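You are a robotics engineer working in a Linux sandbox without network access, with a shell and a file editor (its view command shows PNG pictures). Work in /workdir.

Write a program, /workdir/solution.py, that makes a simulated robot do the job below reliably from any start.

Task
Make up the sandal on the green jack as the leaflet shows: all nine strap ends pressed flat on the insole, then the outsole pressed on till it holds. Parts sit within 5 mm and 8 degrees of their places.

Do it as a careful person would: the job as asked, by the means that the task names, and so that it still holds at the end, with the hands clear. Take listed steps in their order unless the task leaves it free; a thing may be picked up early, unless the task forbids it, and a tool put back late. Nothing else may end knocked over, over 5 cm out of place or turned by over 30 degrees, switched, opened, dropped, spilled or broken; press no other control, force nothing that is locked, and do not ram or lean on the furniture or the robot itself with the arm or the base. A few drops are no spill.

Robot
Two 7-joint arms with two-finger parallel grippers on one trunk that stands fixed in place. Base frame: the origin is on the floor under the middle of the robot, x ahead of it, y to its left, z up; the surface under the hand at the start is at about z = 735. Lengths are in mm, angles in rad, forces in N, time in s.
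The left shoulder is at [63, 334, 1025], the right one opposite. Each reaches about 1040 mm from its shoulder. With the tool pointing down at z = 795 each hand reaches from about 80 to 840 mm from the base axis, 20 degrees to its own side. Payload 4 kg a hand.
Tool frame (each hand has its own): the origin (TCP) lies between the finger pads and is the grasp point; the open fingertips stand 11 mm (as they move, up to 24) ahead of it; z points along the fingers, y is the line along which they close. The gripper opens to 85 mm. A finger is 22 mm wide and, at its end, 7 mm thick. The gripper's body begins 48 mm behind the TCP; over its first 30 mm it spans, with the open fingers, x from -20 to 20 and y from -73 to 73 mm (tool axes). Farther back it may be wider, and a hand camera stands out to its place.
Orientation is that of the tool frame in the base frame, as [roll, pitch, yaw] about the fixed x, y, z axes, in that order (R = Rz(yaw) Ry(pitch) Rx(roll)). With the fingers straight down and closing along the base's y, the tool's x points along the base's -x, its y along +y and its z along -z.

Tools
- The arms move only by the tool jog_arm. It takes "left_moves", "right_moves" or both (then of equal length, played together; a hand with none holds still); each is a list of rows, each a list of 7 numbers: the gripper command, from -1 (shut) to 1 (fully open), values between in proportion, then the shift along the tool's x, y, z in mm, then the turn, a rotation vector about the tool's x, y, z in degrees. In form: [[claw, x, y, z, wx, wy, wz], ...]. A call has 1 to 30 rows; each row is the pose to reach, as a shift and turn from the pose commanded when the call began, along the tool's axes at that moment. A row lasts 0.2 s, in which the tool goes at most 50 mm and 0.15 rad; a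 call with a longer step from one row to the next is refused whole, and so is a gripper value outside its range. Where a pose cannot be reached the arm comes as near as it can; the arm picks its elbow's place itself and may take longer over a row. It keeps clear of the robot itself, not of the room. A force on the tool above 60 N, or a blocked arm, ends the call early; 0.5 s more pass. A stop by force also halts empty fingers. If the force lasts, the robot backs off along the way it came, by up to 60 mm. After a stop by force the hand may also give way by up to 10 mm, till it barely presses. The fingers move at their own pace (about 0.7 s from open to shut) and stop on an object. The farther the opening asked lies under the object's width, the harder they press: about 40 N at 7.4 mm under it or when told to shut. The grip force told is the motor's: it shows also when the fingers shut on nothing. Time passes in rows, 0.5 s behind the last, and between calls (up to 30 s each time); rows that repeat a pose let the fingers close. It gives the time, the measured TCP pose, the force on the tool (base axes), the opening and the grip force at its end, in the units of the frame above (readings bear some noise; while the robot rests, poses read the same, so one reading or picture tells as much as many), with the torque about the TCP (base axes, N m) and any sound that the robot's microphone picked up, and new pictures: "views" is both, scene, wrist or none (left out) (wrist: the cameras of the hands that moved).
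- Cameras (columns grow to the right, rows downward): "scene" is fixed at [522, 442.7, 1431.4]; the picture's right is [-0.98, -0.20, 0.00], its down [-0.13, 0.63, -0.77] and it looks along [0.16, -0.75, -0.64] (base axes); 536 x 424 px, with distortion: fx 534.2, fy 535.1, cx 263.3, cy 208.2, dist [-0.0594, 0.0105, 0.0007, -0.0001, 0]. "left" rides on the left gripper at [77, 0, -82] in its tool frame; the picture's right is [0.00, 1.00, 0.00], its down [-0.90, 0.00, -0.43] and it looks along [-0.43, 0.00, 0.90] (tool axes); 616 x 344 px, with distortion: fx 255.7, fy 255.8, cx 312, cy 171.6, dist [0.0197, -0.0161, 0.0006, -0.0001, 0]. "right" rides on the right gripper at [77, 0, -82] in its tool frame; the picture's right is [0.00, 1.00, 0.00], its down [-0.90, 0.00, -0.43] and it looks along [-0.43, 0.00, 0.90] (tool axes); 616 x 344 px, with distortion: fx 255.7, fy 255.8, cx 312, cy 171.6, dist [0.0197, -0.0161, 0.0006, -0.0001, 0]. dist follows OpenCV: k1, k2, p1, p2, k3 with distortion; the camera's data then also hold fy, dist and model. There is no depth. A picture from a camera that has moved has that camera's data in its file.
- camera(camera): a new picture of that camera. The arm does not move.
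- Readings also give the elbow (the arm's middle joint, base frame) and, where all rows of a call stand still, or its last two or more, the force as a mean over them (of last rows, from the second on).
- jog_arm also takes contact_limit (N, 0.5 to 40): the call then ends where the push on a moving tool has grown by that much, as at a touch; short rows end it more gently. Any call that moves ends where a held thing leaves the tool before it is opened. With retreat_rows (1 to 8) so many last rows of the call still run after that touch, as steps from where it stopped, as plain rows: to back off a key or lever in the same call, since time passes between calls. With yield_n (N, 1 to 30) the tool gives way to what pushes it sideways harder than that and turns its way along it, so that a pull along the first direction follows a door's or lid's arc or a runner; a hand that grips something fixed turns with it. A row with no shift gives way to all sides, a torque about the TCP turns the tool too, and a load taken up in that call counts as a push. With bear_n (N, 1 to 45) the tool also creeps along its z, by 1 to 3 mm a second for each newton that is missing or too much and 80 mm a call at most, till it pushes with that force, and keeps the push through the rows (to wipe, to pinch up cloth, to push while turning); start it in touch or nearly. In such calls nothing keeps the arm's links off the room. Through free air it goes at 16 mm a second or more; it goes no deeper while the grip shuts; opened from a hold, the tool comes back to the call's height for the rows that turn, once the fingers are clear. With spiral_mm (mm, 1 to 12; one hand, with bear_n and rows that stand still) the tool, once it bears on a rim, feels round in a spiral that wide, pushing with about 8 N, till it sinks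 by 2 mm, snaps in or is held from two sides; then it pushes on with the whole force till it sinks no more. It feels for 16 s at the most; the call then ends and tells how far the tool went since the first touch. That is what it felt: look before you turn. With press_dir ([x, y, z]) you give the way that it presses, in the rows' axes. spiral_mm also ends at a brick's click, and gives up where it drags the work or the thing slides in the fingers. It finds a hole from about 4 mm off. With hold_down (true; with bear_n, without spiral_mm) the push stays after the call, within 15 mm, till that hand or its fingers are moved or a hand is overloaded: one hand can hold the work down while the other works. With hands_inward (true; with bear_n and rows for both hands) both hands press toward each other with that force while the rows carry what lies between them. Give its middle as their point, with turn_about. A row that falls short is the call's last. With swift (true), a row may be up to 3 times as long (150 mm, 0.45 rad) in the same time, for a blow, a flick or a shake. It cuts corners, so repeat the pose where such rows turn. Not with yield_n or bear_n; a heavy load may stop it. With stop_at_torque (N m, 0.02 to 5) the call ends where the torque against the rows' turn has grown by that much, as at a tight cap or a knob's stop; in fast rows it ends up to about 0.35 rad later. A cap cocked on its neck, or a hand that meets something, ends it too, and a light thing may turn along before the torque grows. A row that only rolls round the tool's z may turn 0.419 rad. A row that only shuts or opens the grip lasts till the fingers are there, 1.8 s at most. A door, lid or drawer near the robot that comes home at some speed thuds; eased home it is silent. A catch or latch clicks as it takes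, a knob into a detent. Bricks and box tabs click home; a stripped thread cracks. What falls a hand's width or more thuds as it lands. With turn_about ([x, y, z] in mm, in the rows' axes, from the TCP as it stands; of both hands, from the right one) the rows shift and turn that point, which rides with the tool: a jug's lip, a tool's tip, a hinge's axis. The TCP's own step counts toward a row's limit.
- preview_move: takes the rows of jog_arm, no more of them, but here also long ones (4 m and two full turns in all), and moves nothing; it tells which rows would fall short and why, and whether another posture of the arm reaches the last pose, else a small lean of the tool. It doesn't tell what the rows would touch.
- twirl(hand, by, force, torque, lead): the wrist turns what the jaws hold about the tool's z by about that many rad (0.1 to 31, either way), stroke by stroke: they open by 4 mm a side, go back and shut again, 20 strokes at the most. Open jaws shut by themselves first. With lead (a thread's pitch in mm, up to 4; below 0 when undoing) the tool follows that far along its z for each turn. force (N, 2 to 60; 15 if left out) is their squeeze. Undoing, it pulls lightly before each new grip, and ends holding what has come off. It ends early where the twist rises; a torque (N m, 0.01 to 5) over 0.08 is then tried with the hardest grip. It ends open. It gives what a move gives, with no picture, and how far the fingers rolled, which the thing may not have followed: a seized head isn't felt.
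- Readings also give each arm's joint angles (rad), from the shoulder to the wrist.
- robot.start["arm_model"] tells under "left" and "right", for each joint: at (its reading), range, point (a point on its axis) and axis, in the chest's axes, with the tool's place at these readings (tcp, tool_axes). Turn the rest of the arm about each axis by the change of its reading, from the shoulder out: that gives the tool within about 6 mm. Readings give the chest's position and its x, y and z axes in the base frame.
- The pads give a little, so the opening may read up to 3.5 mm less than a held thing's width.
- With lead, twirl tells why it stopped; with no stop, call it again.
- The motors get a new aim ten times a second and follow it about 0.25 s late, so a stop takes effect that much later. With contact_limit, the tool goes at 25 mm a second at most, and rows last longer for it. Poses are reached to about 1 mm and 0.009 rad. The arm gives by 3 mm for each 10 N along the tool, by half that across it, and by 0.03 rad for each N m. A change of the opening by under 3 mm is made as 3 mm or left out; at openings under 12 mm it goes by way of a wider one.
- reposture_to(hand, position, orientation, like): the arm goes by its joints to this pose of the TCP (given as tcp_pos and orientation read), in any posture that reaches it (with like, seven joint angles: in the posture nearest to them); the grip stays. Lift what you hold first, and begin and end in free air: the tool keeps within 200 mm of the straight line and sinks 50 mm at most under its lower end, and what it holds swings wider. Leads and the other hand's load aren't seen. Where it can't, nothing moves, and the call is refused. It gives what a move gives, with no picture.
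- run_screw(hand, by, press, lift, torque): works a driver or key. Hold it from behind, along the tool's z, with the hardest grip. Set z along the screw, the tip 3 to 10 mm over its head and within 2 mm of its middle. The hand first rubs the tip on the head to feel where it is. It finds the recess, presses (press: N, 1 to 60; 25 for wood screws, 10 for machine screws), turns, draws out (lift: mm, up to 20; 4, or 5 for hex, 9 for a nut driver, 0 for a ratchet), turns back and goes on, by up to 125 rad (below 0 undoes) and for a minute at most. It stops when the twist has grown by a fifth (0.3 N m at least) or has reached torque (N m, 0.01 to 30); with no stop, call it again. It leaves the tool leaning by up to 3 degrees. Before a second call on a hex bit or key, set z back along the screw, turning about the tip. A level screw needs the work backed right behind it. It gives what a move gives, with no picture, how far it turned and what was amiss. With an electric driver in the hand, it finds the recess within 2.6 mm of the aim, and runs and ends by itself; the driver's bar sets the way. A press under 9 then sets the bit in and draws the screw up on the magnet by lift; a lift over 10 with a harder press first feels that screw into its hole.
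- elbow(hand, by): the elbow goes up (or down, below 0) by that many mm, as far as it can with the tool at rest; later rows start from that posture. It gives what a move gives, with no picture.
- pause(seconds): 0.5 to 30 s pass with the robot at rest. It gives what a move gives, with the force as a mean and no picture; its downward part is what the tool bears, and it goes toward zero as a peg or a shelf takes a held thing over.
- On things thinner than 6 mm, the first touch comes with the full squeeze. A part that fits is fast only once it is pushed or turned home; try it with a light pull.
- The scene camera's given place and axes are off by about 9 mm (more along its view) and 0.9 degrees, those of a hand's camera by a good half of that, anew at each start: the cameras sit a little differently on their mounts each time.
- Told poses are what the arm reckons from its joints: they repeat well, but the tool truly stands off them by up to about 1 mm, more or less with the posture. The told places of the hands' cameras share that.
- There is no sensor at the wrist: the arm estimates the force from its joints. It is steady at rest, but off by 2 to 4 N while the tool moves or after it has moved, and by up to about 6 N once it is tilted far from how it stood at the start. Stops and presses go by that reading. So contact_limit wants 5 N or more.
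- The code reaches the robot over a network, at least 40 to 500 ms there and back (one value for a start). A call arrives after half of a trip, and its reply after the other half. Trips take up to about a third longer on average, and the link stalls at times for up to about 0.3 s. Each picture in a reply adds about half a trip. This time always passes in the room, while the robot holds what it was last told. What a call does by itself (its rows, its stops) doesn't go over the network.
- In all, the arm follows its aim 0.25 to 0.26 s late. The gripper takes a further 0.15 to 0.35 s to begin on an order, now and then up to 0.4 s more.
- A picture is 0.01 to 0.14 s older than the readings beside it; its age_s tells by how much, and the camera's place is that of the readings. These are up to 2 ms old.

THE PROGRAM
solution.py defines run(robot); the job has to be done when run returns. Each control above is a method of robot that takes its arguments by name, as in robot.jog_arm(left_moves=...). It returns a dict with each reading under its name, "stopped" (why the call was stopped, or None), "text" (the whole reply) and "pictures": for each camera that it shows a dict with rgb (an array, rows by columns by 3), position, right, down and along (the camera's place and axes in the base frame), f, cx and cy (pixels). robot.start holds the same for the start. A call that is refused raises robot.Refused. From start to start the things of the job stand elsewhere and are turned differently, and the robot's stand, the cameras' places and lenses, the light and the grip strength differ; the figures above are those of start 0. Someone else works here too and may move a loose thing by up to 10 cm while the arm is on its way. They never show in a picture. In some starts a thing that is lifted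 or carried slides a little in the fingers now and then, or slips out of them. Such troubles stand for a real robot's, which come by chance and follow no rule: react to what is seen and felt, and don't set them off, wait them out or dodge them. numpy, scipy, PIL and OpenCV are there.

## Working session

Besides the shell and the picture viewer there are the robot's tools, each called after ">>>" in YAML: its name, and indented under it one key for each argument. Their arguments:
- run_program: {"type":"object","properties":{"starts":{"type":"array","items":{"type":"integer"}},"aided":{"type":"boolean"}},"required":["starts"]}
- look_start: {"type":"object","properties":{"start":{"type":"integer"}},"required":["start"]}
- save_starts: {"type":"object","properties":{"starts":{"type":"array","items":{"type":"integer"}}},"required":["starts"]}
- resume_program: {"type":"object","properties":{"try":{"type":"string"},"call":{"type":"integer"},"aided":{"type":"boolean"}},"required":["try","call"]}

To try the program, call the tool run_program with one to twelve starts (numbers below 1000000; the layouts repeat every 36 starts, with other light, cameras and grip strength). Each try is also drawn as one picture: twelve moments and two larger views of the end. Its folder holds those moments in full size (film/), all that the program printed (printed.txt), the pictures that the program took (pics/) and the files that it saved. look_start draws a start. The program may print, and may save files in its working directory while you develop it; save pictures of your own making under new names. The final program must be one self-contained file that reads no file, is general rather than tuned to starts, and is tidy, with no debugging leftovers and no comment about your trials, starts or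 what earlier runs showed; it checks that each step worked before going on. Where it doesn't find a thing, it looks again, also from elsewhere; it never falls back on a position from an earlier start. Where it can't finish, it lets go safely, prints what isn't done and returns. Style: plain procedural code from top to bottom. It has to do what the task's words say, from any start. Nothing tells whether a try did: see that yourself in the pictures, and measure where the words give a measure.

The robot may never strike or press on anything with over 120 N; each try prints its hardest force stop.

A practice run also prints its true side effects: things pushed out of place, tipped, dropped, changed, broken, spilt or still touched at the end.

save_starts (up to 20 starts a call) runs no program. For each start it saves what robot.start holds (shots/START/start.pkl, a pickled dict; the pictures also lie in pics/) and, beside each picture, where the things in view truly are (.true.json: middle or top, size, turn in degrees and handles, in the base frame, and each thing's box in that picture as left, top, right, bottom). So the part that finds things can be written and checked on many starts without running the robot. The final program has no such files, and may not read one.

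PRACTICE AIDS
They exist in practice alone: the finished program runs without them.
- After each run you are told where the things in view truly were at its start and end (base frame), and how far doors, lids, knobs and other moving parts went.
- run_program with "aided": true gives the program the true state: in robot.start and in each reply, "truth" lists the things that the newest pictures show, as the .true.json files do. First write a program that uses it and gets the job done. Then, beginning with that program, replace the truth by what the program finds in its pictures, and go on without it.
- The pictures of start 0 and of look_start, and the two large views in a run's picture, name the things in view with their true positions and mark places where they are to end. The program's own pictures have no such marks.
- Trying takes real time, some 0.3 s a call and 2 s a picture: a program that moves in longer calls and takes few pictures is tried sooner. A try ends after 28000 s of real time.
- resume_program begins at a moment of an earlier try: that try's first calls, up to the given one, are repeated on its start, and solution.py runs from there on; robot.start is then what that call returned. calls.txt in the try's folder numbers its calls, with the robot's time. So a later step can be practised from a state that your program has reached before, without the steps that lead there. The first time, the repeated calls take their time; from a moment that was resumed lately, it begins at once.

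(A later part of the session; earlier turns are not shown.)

```bash
cd /workdir && cat p/f_find.py p/h_press.py; cat hook.py; cat lg.sh g.sh mk.sh
```

```text
# ----------------------------------------------------------------------------- finding

AREA = (660, -100), (330, 440)  # the middle of the table's part that is searched, and how far round it
# The agreement that makes a best match count. From CERTAIN times that, no other is looked for.
SURE, CERTAIN = {"jack": 0.4, "upper": 0.35, "last": 0.42, "insole": 0.44, "outsole": 0.48}, 1.45
# How things may lie: roll, pitch, and the height of their lowest point over the table.
LIES = {"jack": [(0, 0, 0)],
        "upper": [(0, 0, 1), (0, 0, 13), (-66, 4, 2), (-45, 15, 2), (-24, 28, 2), (0, 32, 2), (0, 16, 2),
                  (24, 28, 2), (45, 22, 2), (64, 10, 2)],
        "last": [(0, 0, 20)], "insole": [(0, 0, 12), (0, 0, 0)], "outsole": [(0, 0, 0)]}


def lies_of(name):
    turns = [(frame(angles=(roll, pitch, 0)), height) for roll, pitch, height in LIES[name]]
    return [raised(turn, TABLE + height - 1 - carry(turn, world["shapes"][name]["hull"])[:, 2].min())
            for turn, height in turns]


def survey(count):
    """Views of the whole table. Each survey looks from other places than the one before."""
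    shift, roll = [(0, 0), (50, 12), (-50, -12)][count % 3]
    views = []
    for hand, outer, inner in (("right", -400, -160), ("left", 200, -40)):
        park(other(hand))
        for x, y in [(x, outer) for x in (490, 650, 810)] + [(x, inner) for x in (810, 650, 490)]:
            views.append(look(hand, (x, y + shift, TABLE), 380, (roll, 0, 0)))
    return views


def best_of(matches):
    return max(matches, key=lambda match: match[0])


def search(name, views, middle, reach, cell, lies):
    """The best match of a thing in the views, with its agreement."""
    shape, found = world["shapes"][name], []
    for pose in hunt(shape, views, lies, middle, reach, cell, 8):
        near = sorted(views, key=lambda view: -unit(project(view, pose[:3, 3])[1])[2])[:4]
        if name == "jack":
            pose = refine(shape, pose, near, LEVEL, COARSE, shift=8)
        else:
            pose = refine(shape, pose, near, FREE, FINE)
        found.append((agreement(shape, pose, near), pose))
    return best_of(found)


def find_jack():
    """Finds the jack, sets both hand cameras right on it, and finds the parts roughly."""
    for count in range(3):
        views = survey(count)
        world["gains"] = {hand: white_balance([view for view in views if view["hand"] == hand]) for hand in HANDS}
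        rough, jacks, scores = search("jack", views, *AREA, 3, lies_of("jack"))[1], {}, []
        for hand in HANDS:
            park(other(hand))
            close = [look(hand, carry(rough, (0, 0, 40)), 235, angles)
                     for angles in ((0, 0, 0), (0, -25, -80), (0, -25, 80), (0, -20, 0))]
            tones = [view["tone"] for view in views + close if view["hand"] == hand]
            blended = {key: close[0][key] for key in ("hand", "lens", "told", "tool", "gap")}
            jacks[hand] = calibrate(hand, rough, close, dict(blended, tone=np.mean(tones, 0)))
            scores.append(agreement(world["shapes"]["jack"], jacks[hand], close))
        if min(scores) > SURE["jack"] and apart(*jacks.values())[0] < 5:
            world.update(jack=jacks, survey=views)
            world["poses"]["jack"] = jacks["right"]
            for name in ORDER:
                world["poses"][name] = search(name, views, *AREA, 3, lies_of(name))[1]
            return
        world["mount_error"] = dict.fromkeys(HANDS, np.eye(4))
    raise RuntimeError("the jack was not found")


def bare_place(views):
    """The plainest patch of table top that is in easy reach and away from the other things."""
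    points = np.stack(np.meshgrid(np.arange(270, 860, 3), np.arange(-400, 400, 3), [TABLE]), -1)[:, :, 0]
    clutter, votes = 0.3, 0.3
    for view in views:
        pixels = project(view, points)[0]
        edges = norm(edge_field(sample(view["tone"], pixels), 0.5), axis=2)
        free = cv2.erode(sample(open_pixels(view), pixels, cv2.INTER_NEAREST), np.ones((5, 5), np.uint8))
        clutter = clutter + free * (edges + 1 - colour_share(view, "wood", pixels))
        votes = votes + free
    clutter = np.pad((clutter / votes)[2:-2, 2:-2], 2, constant_values=3)
    cost = cv2.blur(clutter ** 4, (70, 44)).clip(0) ** 0.25 + (norm(points[..., :2] - (550, 0), axis=2) / 900) ** 2
    for pose in world["poses"].values():
        cost += np.maximum(0, 1 - norm(points[..., :2] - pose[:2, 3], axis=2) / 180)
    return frame(points.reshape(-1, 3)[cost.argmin()])


def see_with(hand):
    """Shifts all that has been seen to where this hand's camera sees it."""
    change = world["jack"][hand] @ inv(world["poses"]["jack"])
    world["poses"] = {name: change @ pose for name, pose in world["poses"].items()}


def close_views(hand, pose, distance=235, swing=0):
    park(other(hand))
    return [look(hand, pose[:3, 3], distance, (roll, 0, swing)) for roll in (-25, 25, 0)]


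def grounded(name, pose):
    """A sole that is seen at the table's own height lies level on it."""
    height = TABLE - world["shapes"][name]["hull"][:, 2].min()
    return raised(flattened(pose), height) if name in SOLES and pose[2, 3] < height + 2 else pose


def measure(name, pose, views):
    """A thing's pose near a guess, with its agreement."""
    shape, others = world["shapes"][name], things_but(name)
    poses = [refine(shape, pose, views, FREE, reaches, others) for reaches in (FINE, COARSE)]
    return best_of([(agreement(shape, pose, views, others), pose) for pose in poses])


def locate(name, hand):
    """Measures a part from close by. Where it is not at its last known place, looks round
    that place, and then over the whole table. Returns the views that showed it."""
    for count, swing in enumerate((0, 0, 35, -35, 0), 1):
        see_with(hand)
        guess = world["poses"][name]
        views = close_views(hand, guess, swing=swing)
        score, pose = measure(name, guess, views)
        if score < CERTAIN * SURE[name]:
            found = search(name, views, guess[:2, 3], (130, 130), 2, lies_of(name) + [frame((0, 0, guess[2, 3]))])[1]
            score, pose = best_of([(score, pose), measure(name, found, views)])
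        if score > SURE[name] and apart(pose, guess)[0] < 40:
            world["poses"][name] = grounded(name, pose)
            return views
        if score < SURE[name]:
            score, pose = best_of([(score, pose), search(name, survey(count), *AREA, 3, lies_of(name))])
        if score > 0.7 * SURE[name] and apart(pose, guess)[0] > 10:
            world["poses"][name] = pose
            hand = hand_for(name)
    raise RuntimeError(f"the {name} was not found")


# ---------------------------------------------------------------------------- pressing

TIP_EDGE = (-11, 0, fingertip(0))  # the shut fingertips' edge that is lowest when the hand leans


def presser(points):
    """A hand that reaches the points with its shut fingers leaning toward its shoulder, and
    its pose when the fingertips' edge is at the origin."""
    options = []
    for hand, lean in product(HANDS, (15, 22, 30, 38)):
        x, y, _ = np.mean(points, 0) - shoulder(hand)
        pose = frame(angles=(0, -lean, np.degrees(np.arctan2(y, x)))) @ pointing_down((0, 0, 0), 180)
        pose = pose @ frame(np.negative(TIP_EDGE))
        cost = strain(hand, [frame(point) @ pose for point in points]).max()
        options.append((cost + lean / 8 + np.hypot(x, y) / 200, hand, pose))
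    return min(options, key=lambda option: option[0])[1:]


def fold(hand, stance, strap, height):
    """Sweeps a strap's end inward with the fingertips and presses it down to a height over its fold."""
    upper, (hinge, out, across) = world["poses"]["upper"], strap_axes(strap)
    out, across = upper[:3, :3] @ out, upper[:3, :3] @ across
    height -= np.interp(hinge[0], (20, 60), (0, 2))  # the last gives a little toward the toe
    hinge = carry(upper, hinge) - 3 * across * (across @ stance[:3, 0])
    tips = carry(stance, hand_hull(0))
    start = (tips[tips[:, 2] < 15] @ -out).max() + 14

    def at(outward, up):
        return frame(hinge + outward * out + (0, 0, up)) @ stance

    return (move(hand, at(start, 24), step=25) and move(hand, at(start, 6), step=8, hold=1)
            and move(hand, at(-8.5, 6), step=5) and move(hand, at(-8.5, height), step=2, hold=3)
            and move(hand, at(-8.5, 24), step=10))


def lies_flat(strap, views):
    """Whether a strap's end covers the insole's yellow rim, and shows its edges there."""
    upper = world["poses"]["upper"]
    spots = carry(upper, strap_axes(strap)[0] + np.outer((0.65, 0.75), strap_end(strap, True)))
    yellow = np.hstack([colours_at(view, "yellow", spots) for view in views])
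    flat, standing = [sum(edge_hits(view, carry(upper, end_edges(strap, way))).sum() for view in views)
                      for way in (True, False)]
    return len(yellow) > 0 and yellow.mean() < 0.4 and flat > 0.7 * standing


def follow_upper(views):
    """Measures the upper anew: it has a little play on the last."""
    level = raised(flattened(world["poses"]["upper"]), seat_of("upper")[2, 3])
    world["poses"]["upper"] = refine(world["shapes"]["upper"], level, views, (3, 3, 1, 0.5, 0.5, 2), COARSE[2:],
                                     things_but("upper"))


def fold_ends():
    """Folds eight ends and then the ninth. Those that spring back are pressed again, deeper."""
    hand, stance = presser([carry(world["poses"]["upper"], strap_axes(strap)[0]) + (20, 0, 24) for strap in STRAPS])
    see_with(hand)
    heights, folded = {strap: [0.5, -1.5, -4, -7] for strap in STRAPS}, []
    while True:
        views = close_views(hand, raised(world["poses"]["upper"], FOLD_Z), 190)
        world["shapes"]["upper"] = upper_shape(folded)
        follow_upper(views)
        folded = [strap for strap in STRAPS if lies_flat(strap, views)]
        if folded == STRAPS:
            world["shapes"]["upper"] = upper_shape(folded)
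            return hand
        travel(hand, frame(carry(world["poses"]["upper"], (0, 0, FOLD_Z + 35))) @ stance, gap=0)
        for strap in [strap for strap in STRAPS[:8] if strap not in folded] or STRAPS[8:]:
            if not (heights[strap] and fold(hand, stance, strap, heights[strap].pop(0))):
                raise RuntimeError(f"strap end {STRAPS.index(strap) + 1} does not stay flat")
            folded.append(strap)


def press_outsole():
    """Bears on the outsole's cross. The arm gives way outward, so the push aims a little inward."""
    cross = carry(world["poses"]["outsole"], (-12, 0, 7))
    hand, stance = presser([cross + (0, 0, 30)])
    park(other(hand))
    touch = frame(cross) @ stance
    travel(hand, raised(touch, 20), gap=0)
    settle(hand, raised(touch, 10))
    move(hand, raised(touch, -8), step=2, contact_limit=5)
    push = unit(0.17 * unit((shoulder(hand) - cross) * (1, 1, 0)) - (0, 0, 1))
    move(hand, hold=29, bear_n=45, press_dir=(push @ tool(hand)[:3, :3]).tolist())
    move(hand, frame(-55 * push) @ tool(hand), step=10)


def upper_rose(before, after):
    """Whether the upper has moved up between two views from one place."""
    pose = world["poses"]["upper"]
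    edges = edges_seen(world["shapes"]["upper"], pose, eye_of(before)[:3, 3], things_but("upper"))[:, :3]
    points = np.vstack([carry(raised(pose, z), edges[edges[:, 2] < VAMP_TOP]) for z in range(-3, 4)])
    old, new = [view["tone"] - cv2.GaussianBlur(view["tone"], (0, 0), 3) for view in (before, after)]
    old = sample(old, project(before, points)[0])
    stayed, rose = [abs(sample(new, project(after, points + (0, 0, rise))[0]) - old).sum() for rise in (0, 5)]
    return stayed > 0.55 * rose


def outsole_holds(views):
    """Lifts the outsole a little, while the other hand's camera sees whether the upper comes along."""
    plan = plan_for("outsole", world["poses"]["outsole"], views[0]["hand"])
    hand = plan["hand"]
    if hand is None or not (grip("outsole", plan, views) or grip("outsole", plan, locate("outsole", hand))):
        raise RuntimeError("the outsole could not be gripped to try whether it holds")
    rest, watcher = tool(hand), other(hand)
    before = look(watcher, world["poses"]["upper"][:3, 3], 300, (55 if watcher == "right" else -55, 0, 0))
    move(hand, raised(rest, 7), step=2, hold=3)
    holds = upper_rose(before, snap(watcher))
    move(hand, raised(rest, -1), step=2, hold=1, contact_limit=8)
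    let_go(hand, JAWS["outsole"][2])
    park(watcher)
    return holds


def bond():
    """Lays the outsole on and presses it. Tells whether it holds; if not, it is taken off again."""
    hand = hand_for("outsole")
    follow_upper(locate("insole", hand))
    hand = place("outsole", hand)
    press_outsole()
    if outsole_holds(locate("outsole", hand)):
        return True
    plan = stopover("outsole", hand)
    bring("outsole", plan, locate("outsole", plan["hand"] or hand))
    return False




# ===== practice hook =====
import pickle, sys, traceback, time, copy
np.set_printoptions(precision=1, suppress=True, linewidth=200)
LOG = dict(calls=[], events=[], n=0, truth={})
NAMES = dict(upper='moulded upper', last='drilled last', insole='cemented insole', outsole='filled outsole')
ORD = 'first second third fourth fifth sixth seventh eighth ninth'.split()
TXT = open('log.txt', 'w')
def six(M): return np.r_[M[:3, 3], Rotation.from_matrix(M[:3, :3]).as_euler('xyz', degrees=True)]
def say(*a): print(LOG['n'], '%.0fs' % world['reading']['time'], *a, file=TXT, flush=True)
def where():
    return '/'.join(f.name for f in traceback.extract_stack() if f.name in globals() and f.name not in ('run', 'where', 'move', '_run'))
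class Spy:
    def __init__(s, r): s.r = r; s.start = r.start; s.Refused = r.Refused
    def __getattr__(s, k):
        def f(**kw):
            try: r = getattr(s.r, k)(**kw)
            except s.Refused as e: say('REFUSED', k, e); raise
            LOG['n'] += 1
            if r.get('truth'):
                LOG['truth'] = {t['name']: t for t in r['truth']}
            e = dict(n=LOG['n'], kind=k, where=where(), kw={a: b for a, b in kw.items()}, reply={a: b for a, b in r.items() if a not in ('pictures', 'truth')})
            if r.get('pictures'):
                e['pics'] = {h: dict(p, rgb=cv2.imencode('.png', p['rgb'])[1]) for h, p in r['pictures'].items()}
                e['truth'] = LOG['truth']; e['reading'] = {a: b for a, b in world['reading'].items() if a not in ('pictures', 'truth')}
                e['world'] = copy.deepcopy({a: world[a] for a in ('mount', 'mount_error', 'jack', 'poses', 'held', 'grip', 'gains') if a in world})
            LOG['calls'].append(e)
            if k == 'jog_arm':
                h = 'left' if 'left_moves' in kw else 'right'
                if r['stopped'] or r.get('sound') or 'bear_n' in kw: say('  ', e['where'], h, 'stop:', (r['stopped'] or '')[11:80], 'sound:', r.get('sound'), 'F', r[h + '_force'], 'at', r[h + '_tcp_pos'], 'gap', r[h + '_finger_gap'])
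            return r
        return f
def true_pose(n, T=None):
    T = T or LOG['truth']
    if NAMES[n] not in T: return None
    t = T[NAMES[n]]; M = frame(t['centre'], (0, 0, t['yaw']))
    if n == 'upper':
        A = [(0, 0, 0)]; B = [t['centre']]
        for o, s in zip(ORD, STRAPS):
            if o + ' strap end' in T: A.append((s[0], s[1], 34.5)); B.append(T[o + ' strap end']['pivot'])
        if len(A) > 3:
            A, B = np.array(A), np.array(B); M[:3, :3] = Rotation.align_vectors(B - B.mean(0), A - A.mean(0))[0].as_matrix(); M[:3, 3] = B.mean(0) - M[:3, :3] @ A.mean(0)
    return M
def err(n, P):
    T = true_pose(n)
    return '' if T is None else f"err {six(inv(T) @ P)} tilt {LOG['truth'][NAMES[n]]['tilt']}"
def rel(P): return six(inv(world['poses']['jack']) @ P)
def state():
    return ' '.join(f"{n[0]}{rel(true_pose(n))[[0, 1, 2, 5]]}" for n in ORDER if true_pose(n) is not None and norm(rel(true_pose(n))[:2]) < 40) + ' ' + str([LOG['truth'].get(o + ' strap end', {}).get('now') for o in ORD])
def wrap(name, after):
    g = globals()[name]
    def w(*a, **k):
        r = g(*a, **k)
        try: after(r, *a, **k)
        except Exception: say('hook', traceback.format_exc())
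        return r
    globals()[name] = w
_agreement = agreement
def agreement(*a, **k):
    LOG['score'] = _agreement(*a, **k); return LOG['score']
wrap('search', lambda r, n, *a: say('search', n, '%.2f' % r[0], six(r[1]), err(n, r[1]) if n != 'jack' else ''))
wrap('measure', lambda r, n, *a: say('measure', n, '%.2f' % r[0], 'rel', rel(r[1]), err(n, r[1])))
wrap('calibrate', lambda r, h, *a: say('calibrate', h, six(r)[[0, 1, 5]], six(world['mount_error'][h])))
def desc(g):
    G = g['taken']; return 'roll %.0f pitch %.0f yaw %.0f flip %d cost %.1f' % (np.degrees(np.arcsin(G[2,1])), np.degrees(np.arctan(G[2,0]/G[2,2])), np.degrees(np.arctan(-G[0,1]/(G[1,1]+1e-9))), G[0,0]<0, g['cost'])
wrap('put_back', lambda r, *a: say('PUT BACK'))
wrap('stopover', lambda r, *a: say('stopover', r['hand'], r['hand'] and (six(r['seat']), desc(r))))
wrap('grip', lambda r, n, g, *a: say('grip', n, g['hand'], r, 'score %.2f' % LOG['score'], 'gap', gap_of(g['hand']), world['reading'][g['hand'] + '_grasp_force'], desc(g)))
wrap('look_at_held', lambda r, h: say('held', r, '%.2f' % LOG.get('best', 0), 'gap', gap_of(h), 'rel', rel(tool(h) @ world['held'][h][1]), err(world['held'][h][0], tool(h) @ world['held'][h][1])))
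wrap('lay', lambda r, *a: say('lay', r))
wrap('slide', lambda r, *a: say('slid'))
wrap('place', lambda r, n, *a: say('PLACED', n, state()))
wrap('presser', lambda r, *a: say('presser', r[0], six(r[1])[3:]))
wrap('fold', lambda r, h, st, s, d: (not r or d != .5) and say('fold', STRAPS.index(s), d, r))
def _flat(r, s, views):
    t = LOG['truth'].get(ORD[STRAPS.index(s)] + ' strap end', {}).get('now')
    if t is not None and (abs(t) < 10) != r: say('WRONG FLAT', STRAPS.index(s), r, t)
wrap('lies_flat', _flat)
wrap('fold_ends', lambda r, *a: say('FOLDED', state()))
wrap('outsole_holds', lambda r, *a: say('HOLDS', r, state()))
wrap('best_of', lambda r, *a: LOG.update(best=r[0]))
_run = run
def run(robot):
    try: _run(Spy(robot))
    finally:
        say('END', state() if 'jack' in world['poses'] else '', 'cpu', time.process_time())
        pickle.dump(LOG['calls'], open('calls.pkl', 'wb'))
#!/bin/bash
# short log: only the unusual
for d in /workdir/runs/$1_start*; do echo "== $(basename $d) $(cat $d/printed.txt | tail -1 | cut -c1-120)"; python3 - $d <<'P'
import sys,re
L=open(sys.argv[1]+'/log.txt').read().split('\n')
out=[]
for l in L:
    w=l.split()
    if len(w)<3: continue
    k=w[2]
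    if k=='grip': out.append(f"{w[0]}:{w[3][0]}{w[4][0]}{'+' if w[5]=='True' else '-FAIL'}")
    elif k=='held':
        if w[3]!='True' or float(w[4])<.45: out.append(f"held{w[3][0]}{w[4]}")
    elif k=='lay' and w[3]=='False': out.append('LAYFAIL')
    elif k in('slid','PUT','stopover','WRONG','REFUSED','hook'): out.append(k)
    elif k=='fold': out.append(f'f{w[3]}@{w[4]}')
    elif k=='HOLDS': out.append('HOLDS'+w[3])
    elif k=='measure' and float(w[4])<.3: out.append(f'{w[0]}:low-{w[3][0]}')
    elif 'stop:' in l and 'force on the tool changed' not in l and 'stop:  sound' not in l: out.append(f"{w[0]}:STOP({l.split('): ')[1][:24] if '): ' in l else l})")
    elif k=='END': out.append(re.sub(r'\s+',' ',re.sub(r'\[(0\.2|None|, )*\]','',l.split('cpu')[0])))
print(' '.join(out))
P
done
#!/bin/bash
./f.sh $1 ${2:-0} ${3:-9999} | grep -v -e ' search ' -e presser -e ' lay True' | sed 's/\[125.0[0-9., ]*\]//; s/\[\(0.[12]\|None\)\(, \(0.[12]\|None\)\)*\]//' | cut -c1-165
#!/bin/bash
cd /workdir; cat p/*.py "$@" > solution.py; python -m py_compile solution.py && wc -l solution.py
```

```bash
cd /workdir && cat p/b_shapes.py
```

```text
# ------------------------------------------------------------------------------ shapes
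# A shape has edges (point and tangent), a skin (mesh lines with normals, for the outlines of
# round parts), a voxel grid of its material with the distances to it, some points of its
# hull, and spots that show its colour.

ROOM = 15  # distances are told up to this

JACK_BOXES = [
    (-88.4, 88.4, -43.7, 43.7, 0, 14), (-71.8, 16.3, -28.5, 28.5, 14, 49.8),
    (-44.4, -2.9, -29, -23.2, 49.8, 56.7), (-44.4, -2.9, 23.2, 29, 49.8, 56.7),
    (-68.5, -61, -17.8, 17.8, 49.8, 56.7), (41.3, 54.7, -11.6, 11.6, 14, 73.1),
    (30.3, 41.9, -42.7, -36.3, 14, 105.4), (30.3, 41.9, 36.3, 42.7, 14, 105.4)]
JACK_BOLT = [80.2, 35.9, 17.7, 5.0]
HAND_BOXES = [(-20, 20, -42, 42, -98, -48), (-12, 12, -70, 70, -90, -55), (-56, -20, -15, 15, -118, -79),
              (38, 102, -16, 16, -120, -76), (38, 86, -48, 48, -170, -140)]
FINGER_LINES = [
    [(-10.5, 42.6, -22), (-10.5, 42.6, 4)], [(-6, 42.5, 11.5), (6, 42.5, 11.5)],
    [(11, 44.2, -24), (11, 44.2, 8)], [(11, 49.3, -24), (11, 49.3, -8)], [(11, 43.5, 8.6), (11, 48, 8.6)]]
PAD_TINT = (1.045, 1.0, 0.92)  # of the finger pads over a wooden top

# An outline is its heel x, its toe x, and values of y round it from the toe on.
SOLE = [-71.3, 71.7, 7.2, 14.9, 20.7, 24.7, 27.3, 29.0, 29.3, 26.2, 20.6, 18.2, 20.2, 21.4, 19.9, 16.9, 12.6, 6.8,
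        -0.3, -7.5, -13.2, -17.4, -20.5, -22.5, -23.2, -23.6, -25.8, -28.9, -29.6, -26.0, -19.9, -13.4, -7.1, -0.5]
LAST_LEVELS = [-31.5, -14, 0, 12, 24, 31.5]
LAST_CONE = [
    [-56.4, 3.8, -1.4, 6.4, 9.8, 11.6, 11.7, 11.3, 9.7, 5.6, -1.5, -8.3, -11.5, -12.8, -12.9, -12.6, -11.9, -8.9],
    [-63.7, 13.5, -0.1, 11.4, 16.2, 18.2, 18.8, 17.9, 14.5, 9.2, -0.4, -10.5, -16.4, -19.2, -20.0, -20.6, -18.3, -12.1],
    [-69.2, 36.6, 0.9, 14.5, 20.9, 22.5, 21.9, 22.3, 19.3, 12.4, -0.2, -13.3, -20.5, -24.0, -25.0, -25.2, -21.8, -13.6],
    [-72.2, 65.7, 6.8, 19.9, 26.0, 26.9, 17.7, 17.6, 19.9, 12.3, -0.6, -13.1, -20.9, -22.9, -26.0, -29.3, -21.9, -7.8]]
LAST_INSETS = [-0.5, 2.2]
INSOLE_RIM = [0.3, 12.0]
OUTSOLE_LEVELS = [-7, -6.9, -3, 0, 3, 5.5, 6.9, 7]
OUTSOLE_INSETS = [10, 5, -1, -3.5, -3.9, -2.9, -1, 5]

CUP_LEVELS = [-33.9, -22.4, -11.0]
CUP_RINGS = [
    [[5.2, 1.3], [1.6, 10.5], [-10.3, 17.1], [-26.9, 18.6], [-44.0, 16.3], [-56.2, 11.2],
     [-60.1, 1.6], [-56.4, -7.6], [-44.4, -13.5], [-27.4, -14.4], [-10.3, -13.5], [1.6, -7.7]],
    [[14.8, 1.6], [9.6, 13.8], [-5.9, 21.7], [-26.5, 23.2], [-46.7, 20.1], [-60.9, 12.2],
     [-66.2, 1.1], [-61.0, -9.5], [-46.5, -17.2], [-26.6, -21.4], [-5.9, -19.0], [9.6, -11.0]],
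    [[18.3, 1.2], [12.9, 17.5], [-3.8, 27.0], [-26.5, 26.4], [-48.3, 26.0], [-65.6, 15.8],
     [-70.5, 1.8], [-66.3, -12.2], [-50.4, -22.6], [-26.6, -26.0], [-2.6, -23.9], [12.6, -14.5]]]
VAMP_RIM = [[-1.7, -27.3], [20.5, -30.2], [40.6, -26.1], [55.1, -18.1], [70.5, -2.9], [72.4, 10.2],
            [69.3, 22.7], [51.0, 32.3], [31.2, 34.6], [17.4, 33.5], [-2.6, 25.4]]
VAMP_REAR = [[3.0, -26.0, 3.8], [12.0, -20.5, 0.8], [25.0, -10.6, -2.9], [28.3, 2.0, -0.4],
             [24.9, 13.3, -1.9], [12.0, 23.1, -0.4], [2.2, 26.3, 4.1]]
VAMP_KEEL = [[45.3, 3.7, 1.3], [62.5, 8.5, 5.6]]
VAMP_TOP, FOLD_Z = 17.0, 34.5
# Straps in the leaflet's order: x and y of the fold, outward heading, width, end's length, foot z.
STRAPS = [(10.1, 33.9, 90, 12.3, 14.3, 14.5), (33, 34, 87, 12.3, 14.3, 14.5), (56.9, 30, 71, 12.3, 14.3, 14.5),
          (72.7, 9.7, 0, 12.3, 14.3, 14.5), (60, -13.6, -50, 12.3, 14.3, 14.5), (40, -26.5, -65, 12.3, 14.3, 14.5),
          (17.2, -30.6, -90, 12.3, 14.3, 14.5), (-26.2, -25.3, -90, 14.4, 17.7, -13), (-26.1, 28, 90, 14.4, 17.7, -13)]


def line(a, b, spacing=3.0):
    a, b = np.array(a, float), np.array(b, float)
    n = max(1, round(norm(b - a) / spacing))
    return np.c_[a + np.outer((np.arange(n) + 0.5) / n, b - a), np.tile(unit(b - a), (n, 1))]


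def curve(points, closed=True):
    along = np.roll(points, -1, 0) - np.roll(points, 1, 0) if closed else np.gradient(points, axis=0)
    return np.c_[points, unit(along)]


def spline(knots, n, closed=False):
    knots = np.array(knots, float)
    if closed:
        loop = np.concatenate([knots, knots[:1]])
        return CubicSpline(np.arange(len(loop)), loop, bc_type="periodic")(np.arange(n) * len(knots) / n)
    return CubicSpline(np.arange(len(knots)), knots)(np.linspace(0, len(knots) - 1, n))


def circle(x, y, z, radius, n):
    a = np.arange(n) * 2 * np.pi / n
    return curve(np.c_[x + radius * np.cos(a), y + radius * np.sin(a), np.full(n, z)])


def outline(numbers, z, n):
    heel, toe = numbers[:2]
    x = (heel + toe) / 2 + (toe - heel) / 2 * np.cos(np.arange(n) * 2 * np.pi / n)
    return np.c_[x, spline(numbers[2:], n, True), np.full(n, z)]


def inset(points, by, closed=True):
    return points + by * np.cross((0, 0, 1), curve(points, closed)[:, 3:])


def skin_of(net):
    normals = unit(np.cross(np.gradient(net, axis=1), np.gradient(net, axis=0)))
    return np.concatenate([net, normals], -1)


def mesh_lines(net):
    """Pairs of neighbouring points of a net, with their normals."""
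    skin = skin_of(net)
    return np.concatenate([np.stack(pair, 2).reshape(-1, 2, 6)
                           for pair in ((skin[1:], skin[:-1]), (skin[::2, 1:], skin[::2, :-1]))])


def loft_fill(net):
    """Material inside a stack of outlines."""
    net = np.array([inset(ring, 0.8) for ring in net[1:-1]])
    across = np.roll(net[:, ::-1], 1, 1)
    return np.concatenate([net + (across - net) * u for u in np.linspace(0, 0.5, 40)]).reshape(-1, 3)


def box_edges(x0, x1, y0, y1, z0, z1):
    corners = [(x0, y0), (x1, y0), (x1, y1), (x0, y1), (x0, y0)]
    edges = [line((*a, z), (*b, z), 5) for a, b in zip(corners, corners[1:]) for z in (z0, z1)]
    return np.vstack(edges + [line((*a, z0), (*a, z1), 6) for a in corners[:4]])


def box_fill(*box):
    steps = [np.arange(low + 0.7, high - 0.5, 0.9) for low, high in zip(box[::2], box[1::2])]
    return np.stack(np.meshgrid(*steps), -1).reshape(-1, 3)


def box_hull(box, spacing):
    steps = [np.linspace(low, high, 2 + int((high - low) / spacing)) for low, high in zip(box[::2], box[1::2])]
    points = np.stack(np.meshgrid(*steps), -1).reshape(-1, 3)
    return points[((points == box[::2]) | (points == box[1::2])).any(1)]


def make_shape(edges, fill, skin=np.zeros((0, 2, 6)), colour=None, spots=None):
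    corner = fill.min(0) - ROOM
    cells = np.round(fill - corner).astype(int)
    grid = np.zeros(cells.max(0) + ROOM + 1, bool)
    grid[tuple(cells.T)] = True
    distance = distance_transform_edt(~grid).astype(np.float32)
    hull = np.argwhere(distance == 1) + corner
    return dict(edges=np.vstack(edges), skin=skin, grid=grid, corner=corner, distance=distance,
                hull=hull[::1 + len(hull) // 700], colour=colour, spots=spots)


def jack_shape():
    x, y, z, radius = JACK_BOLT
    bolts = [circle(a * x, b * y, z, radius, 10) for a in (-1, 1) for b in (-1, 1)]
    spots = np.array([(x, y, 50 if x < 16 else 14) for x in (-50, -40, -10, 5, 62, 70) for y in (-16, 0, 16)])
    return make_shape([box_edges(*box) for box in JACK_BOXES] + bolts,
                      np.vstack([box_fill(*box) for box in JACK_BOXES]), colour="green", spots=spots)


def last_shape():
    def net(n, levels):
        rings = [outline(numbers, z, n) for numbers, z in zip(LAST_CONE, LAST_LEVELS)]
        rings += [inset(outline(SOLE, z, n), by) for by, z in zip(LAST_INSETS, LAST_LEVELS[4:])]
        return PchipInterpolator(LAST_LEVELS, rings)(np.linspace(LAST_LEVELS[0], LAST_LEVELS[-1], levels))

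    coarse = net(120, 30)
    return make_shape([curve(coarse[-1]), curve(coarse[0])[::3]], loft_fill(net(300, 75)), mesh_lines(coarse),
                      "wood", inset(coarse[-1], 8)[::5])


def insole_shape():
    top = outline(SOLE, 2, 90)
    return make_shape([curve(inset(top, by)) for by in INSOLE_RIM],
                      loft_fill([outline(SOLE, z, 300) for z in range(-2, 3)]),
                      colour="yellow", spots=inset(top, 6.5)[::3])


def outsole_shape(squeeze=1.0):
    def net(n, levels):
        rings = [inset(outline(SOLE, z, n), np.interp(z, OUTSOLE_LEVELS, OUTSOLE_INSETS)) for z in levels]
        return np.array(rings) * (1, squeeze, 1)

    return make_shape([np.zeros((0, 6))], loft_fill(net(300, np.linspace(-7, 7, 17))),
                      mesh_lines(net(120, OUTSOLE_LEVELS)), "white", net(30, [7])[0])


def strap_axes(strap):
    """Fold point, outward direction and crosswise direction of a strap."""
    x, y, heading = strap[:3]
    out = np.array([np.cos(np.radians(heading)), np.sin(np.radians(heading)), 0])
    return np.array([x, y, FOLD_Z]), out, np.cross((0, 0, 1), out)


def strap_end(strap, flat):
    """From the fold to the tip of a strap's end, lying flat or standing open."""
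    return strap[4] * (-strap_axes(strap)[1] if flat else 0.574 * strap_axes(strap)[1] + (0, 0, 0.819))


def end_edges(strap, flat):
    fold, _, across = strap_axes(strap)
    tip, half = fold + strap_end(strap, flat), across * strap[3] / 2
    corners = [fold - half, tip - 0.7 * half, tip + 0.7 * half, fold + half]
    return np.vstack([line(a, b, 2.5) for a, b in zip(corners, corners[1:])])


def upper_shape(folded=()):
    def cup(n, levels):
        return spline([np.c_[spline(ring, n, True), np.full(n, z)] for ring, z in zip(CUP_RINGS, CUP_LEVELS)], levels)

    def vamp(n, m):
        sides = spline(rim, 2 * n - 1)
        right, left = sides[:n, None], sides[::-1][:n, None]
        keel = spline([rear[4], *VAMP_KEEL, rim[5]], n)[:, None]
        u, middle = np.linspace(0, np.pi, m)[:, None], (right + left) / 2
        net = middle + (right - left) / 2 * np.cos(u) + (keel - middle) * np.sin(u) ** 0.8
        return (net + (spline(rear, m) - net[0]) * np.linspace(1, 0, n)[:, None, None] ** 3)[:-1]

    rim = np.c_[VAMP_RIM, np.full(len(VAMP_RIM), VAMP_TOP)]
    rear = np.vstack([rim[0], VAMP_REAR, rim[-1]])
    low, high = cup(72, 2)
    edges = [curve(high), curve(inset(high, 1.6)), curve(low)[::2], curve(inset(low, 1.6))[::2],
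             curve(spline(rim, 60), False), curve(inset(spline(rim, 60), 1.9, False), False),
             curve(spline(rear, 30), False)]
    walls = np.vstack([*skin_of(cup(400, 50)), *skin_of(vamp(130, 200)[:, ::-1])])
    fill, spots = [walls[:, :3] - depth * walls[:, 3:] for depth in (0.7, 1.4)], []
    u, v = [a.reshape(-1, 1) for a in np.meshgrid(np.linspace(0, 1, 70), np.linspace(-0.9, 0.9, 22))]
    for strap in STRAPS:
        fold, out, across = strap_axes(strap)
        half, foot = across * strap[3] / 2, np.array([*fold[:2], strap[5]])
        end = strap_end(strap, strap in folded)
        edges += [line(p - half, p + half, 4) for p in (foot, fold)] + [end_edges(strap, strap in folded)]
        edges += [line(foot + side, fold + side, 3.5) for side in (-half, half)]
        for thick, up in ((-0.4 * out, 0), (0.4 * out, 1.0 * (strap in folded))):
            fill += [foot + (fold - foot) * u + v * half + thick,
                     fold + end * u + v * half * (1 - 0.3 * u) + thick + (0, 0, up)]
        spots += [(foot + fold) / 2, (foot + 4 * fold) / 5]
    skin = np.vstack([mesh_lines(cup(60, 10)), mesh_lines(vamp(20, 24)[:, ::-1])])
    return make_shape(edges, np.vstack(fill), skin, "pale", np.array(spots))
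```

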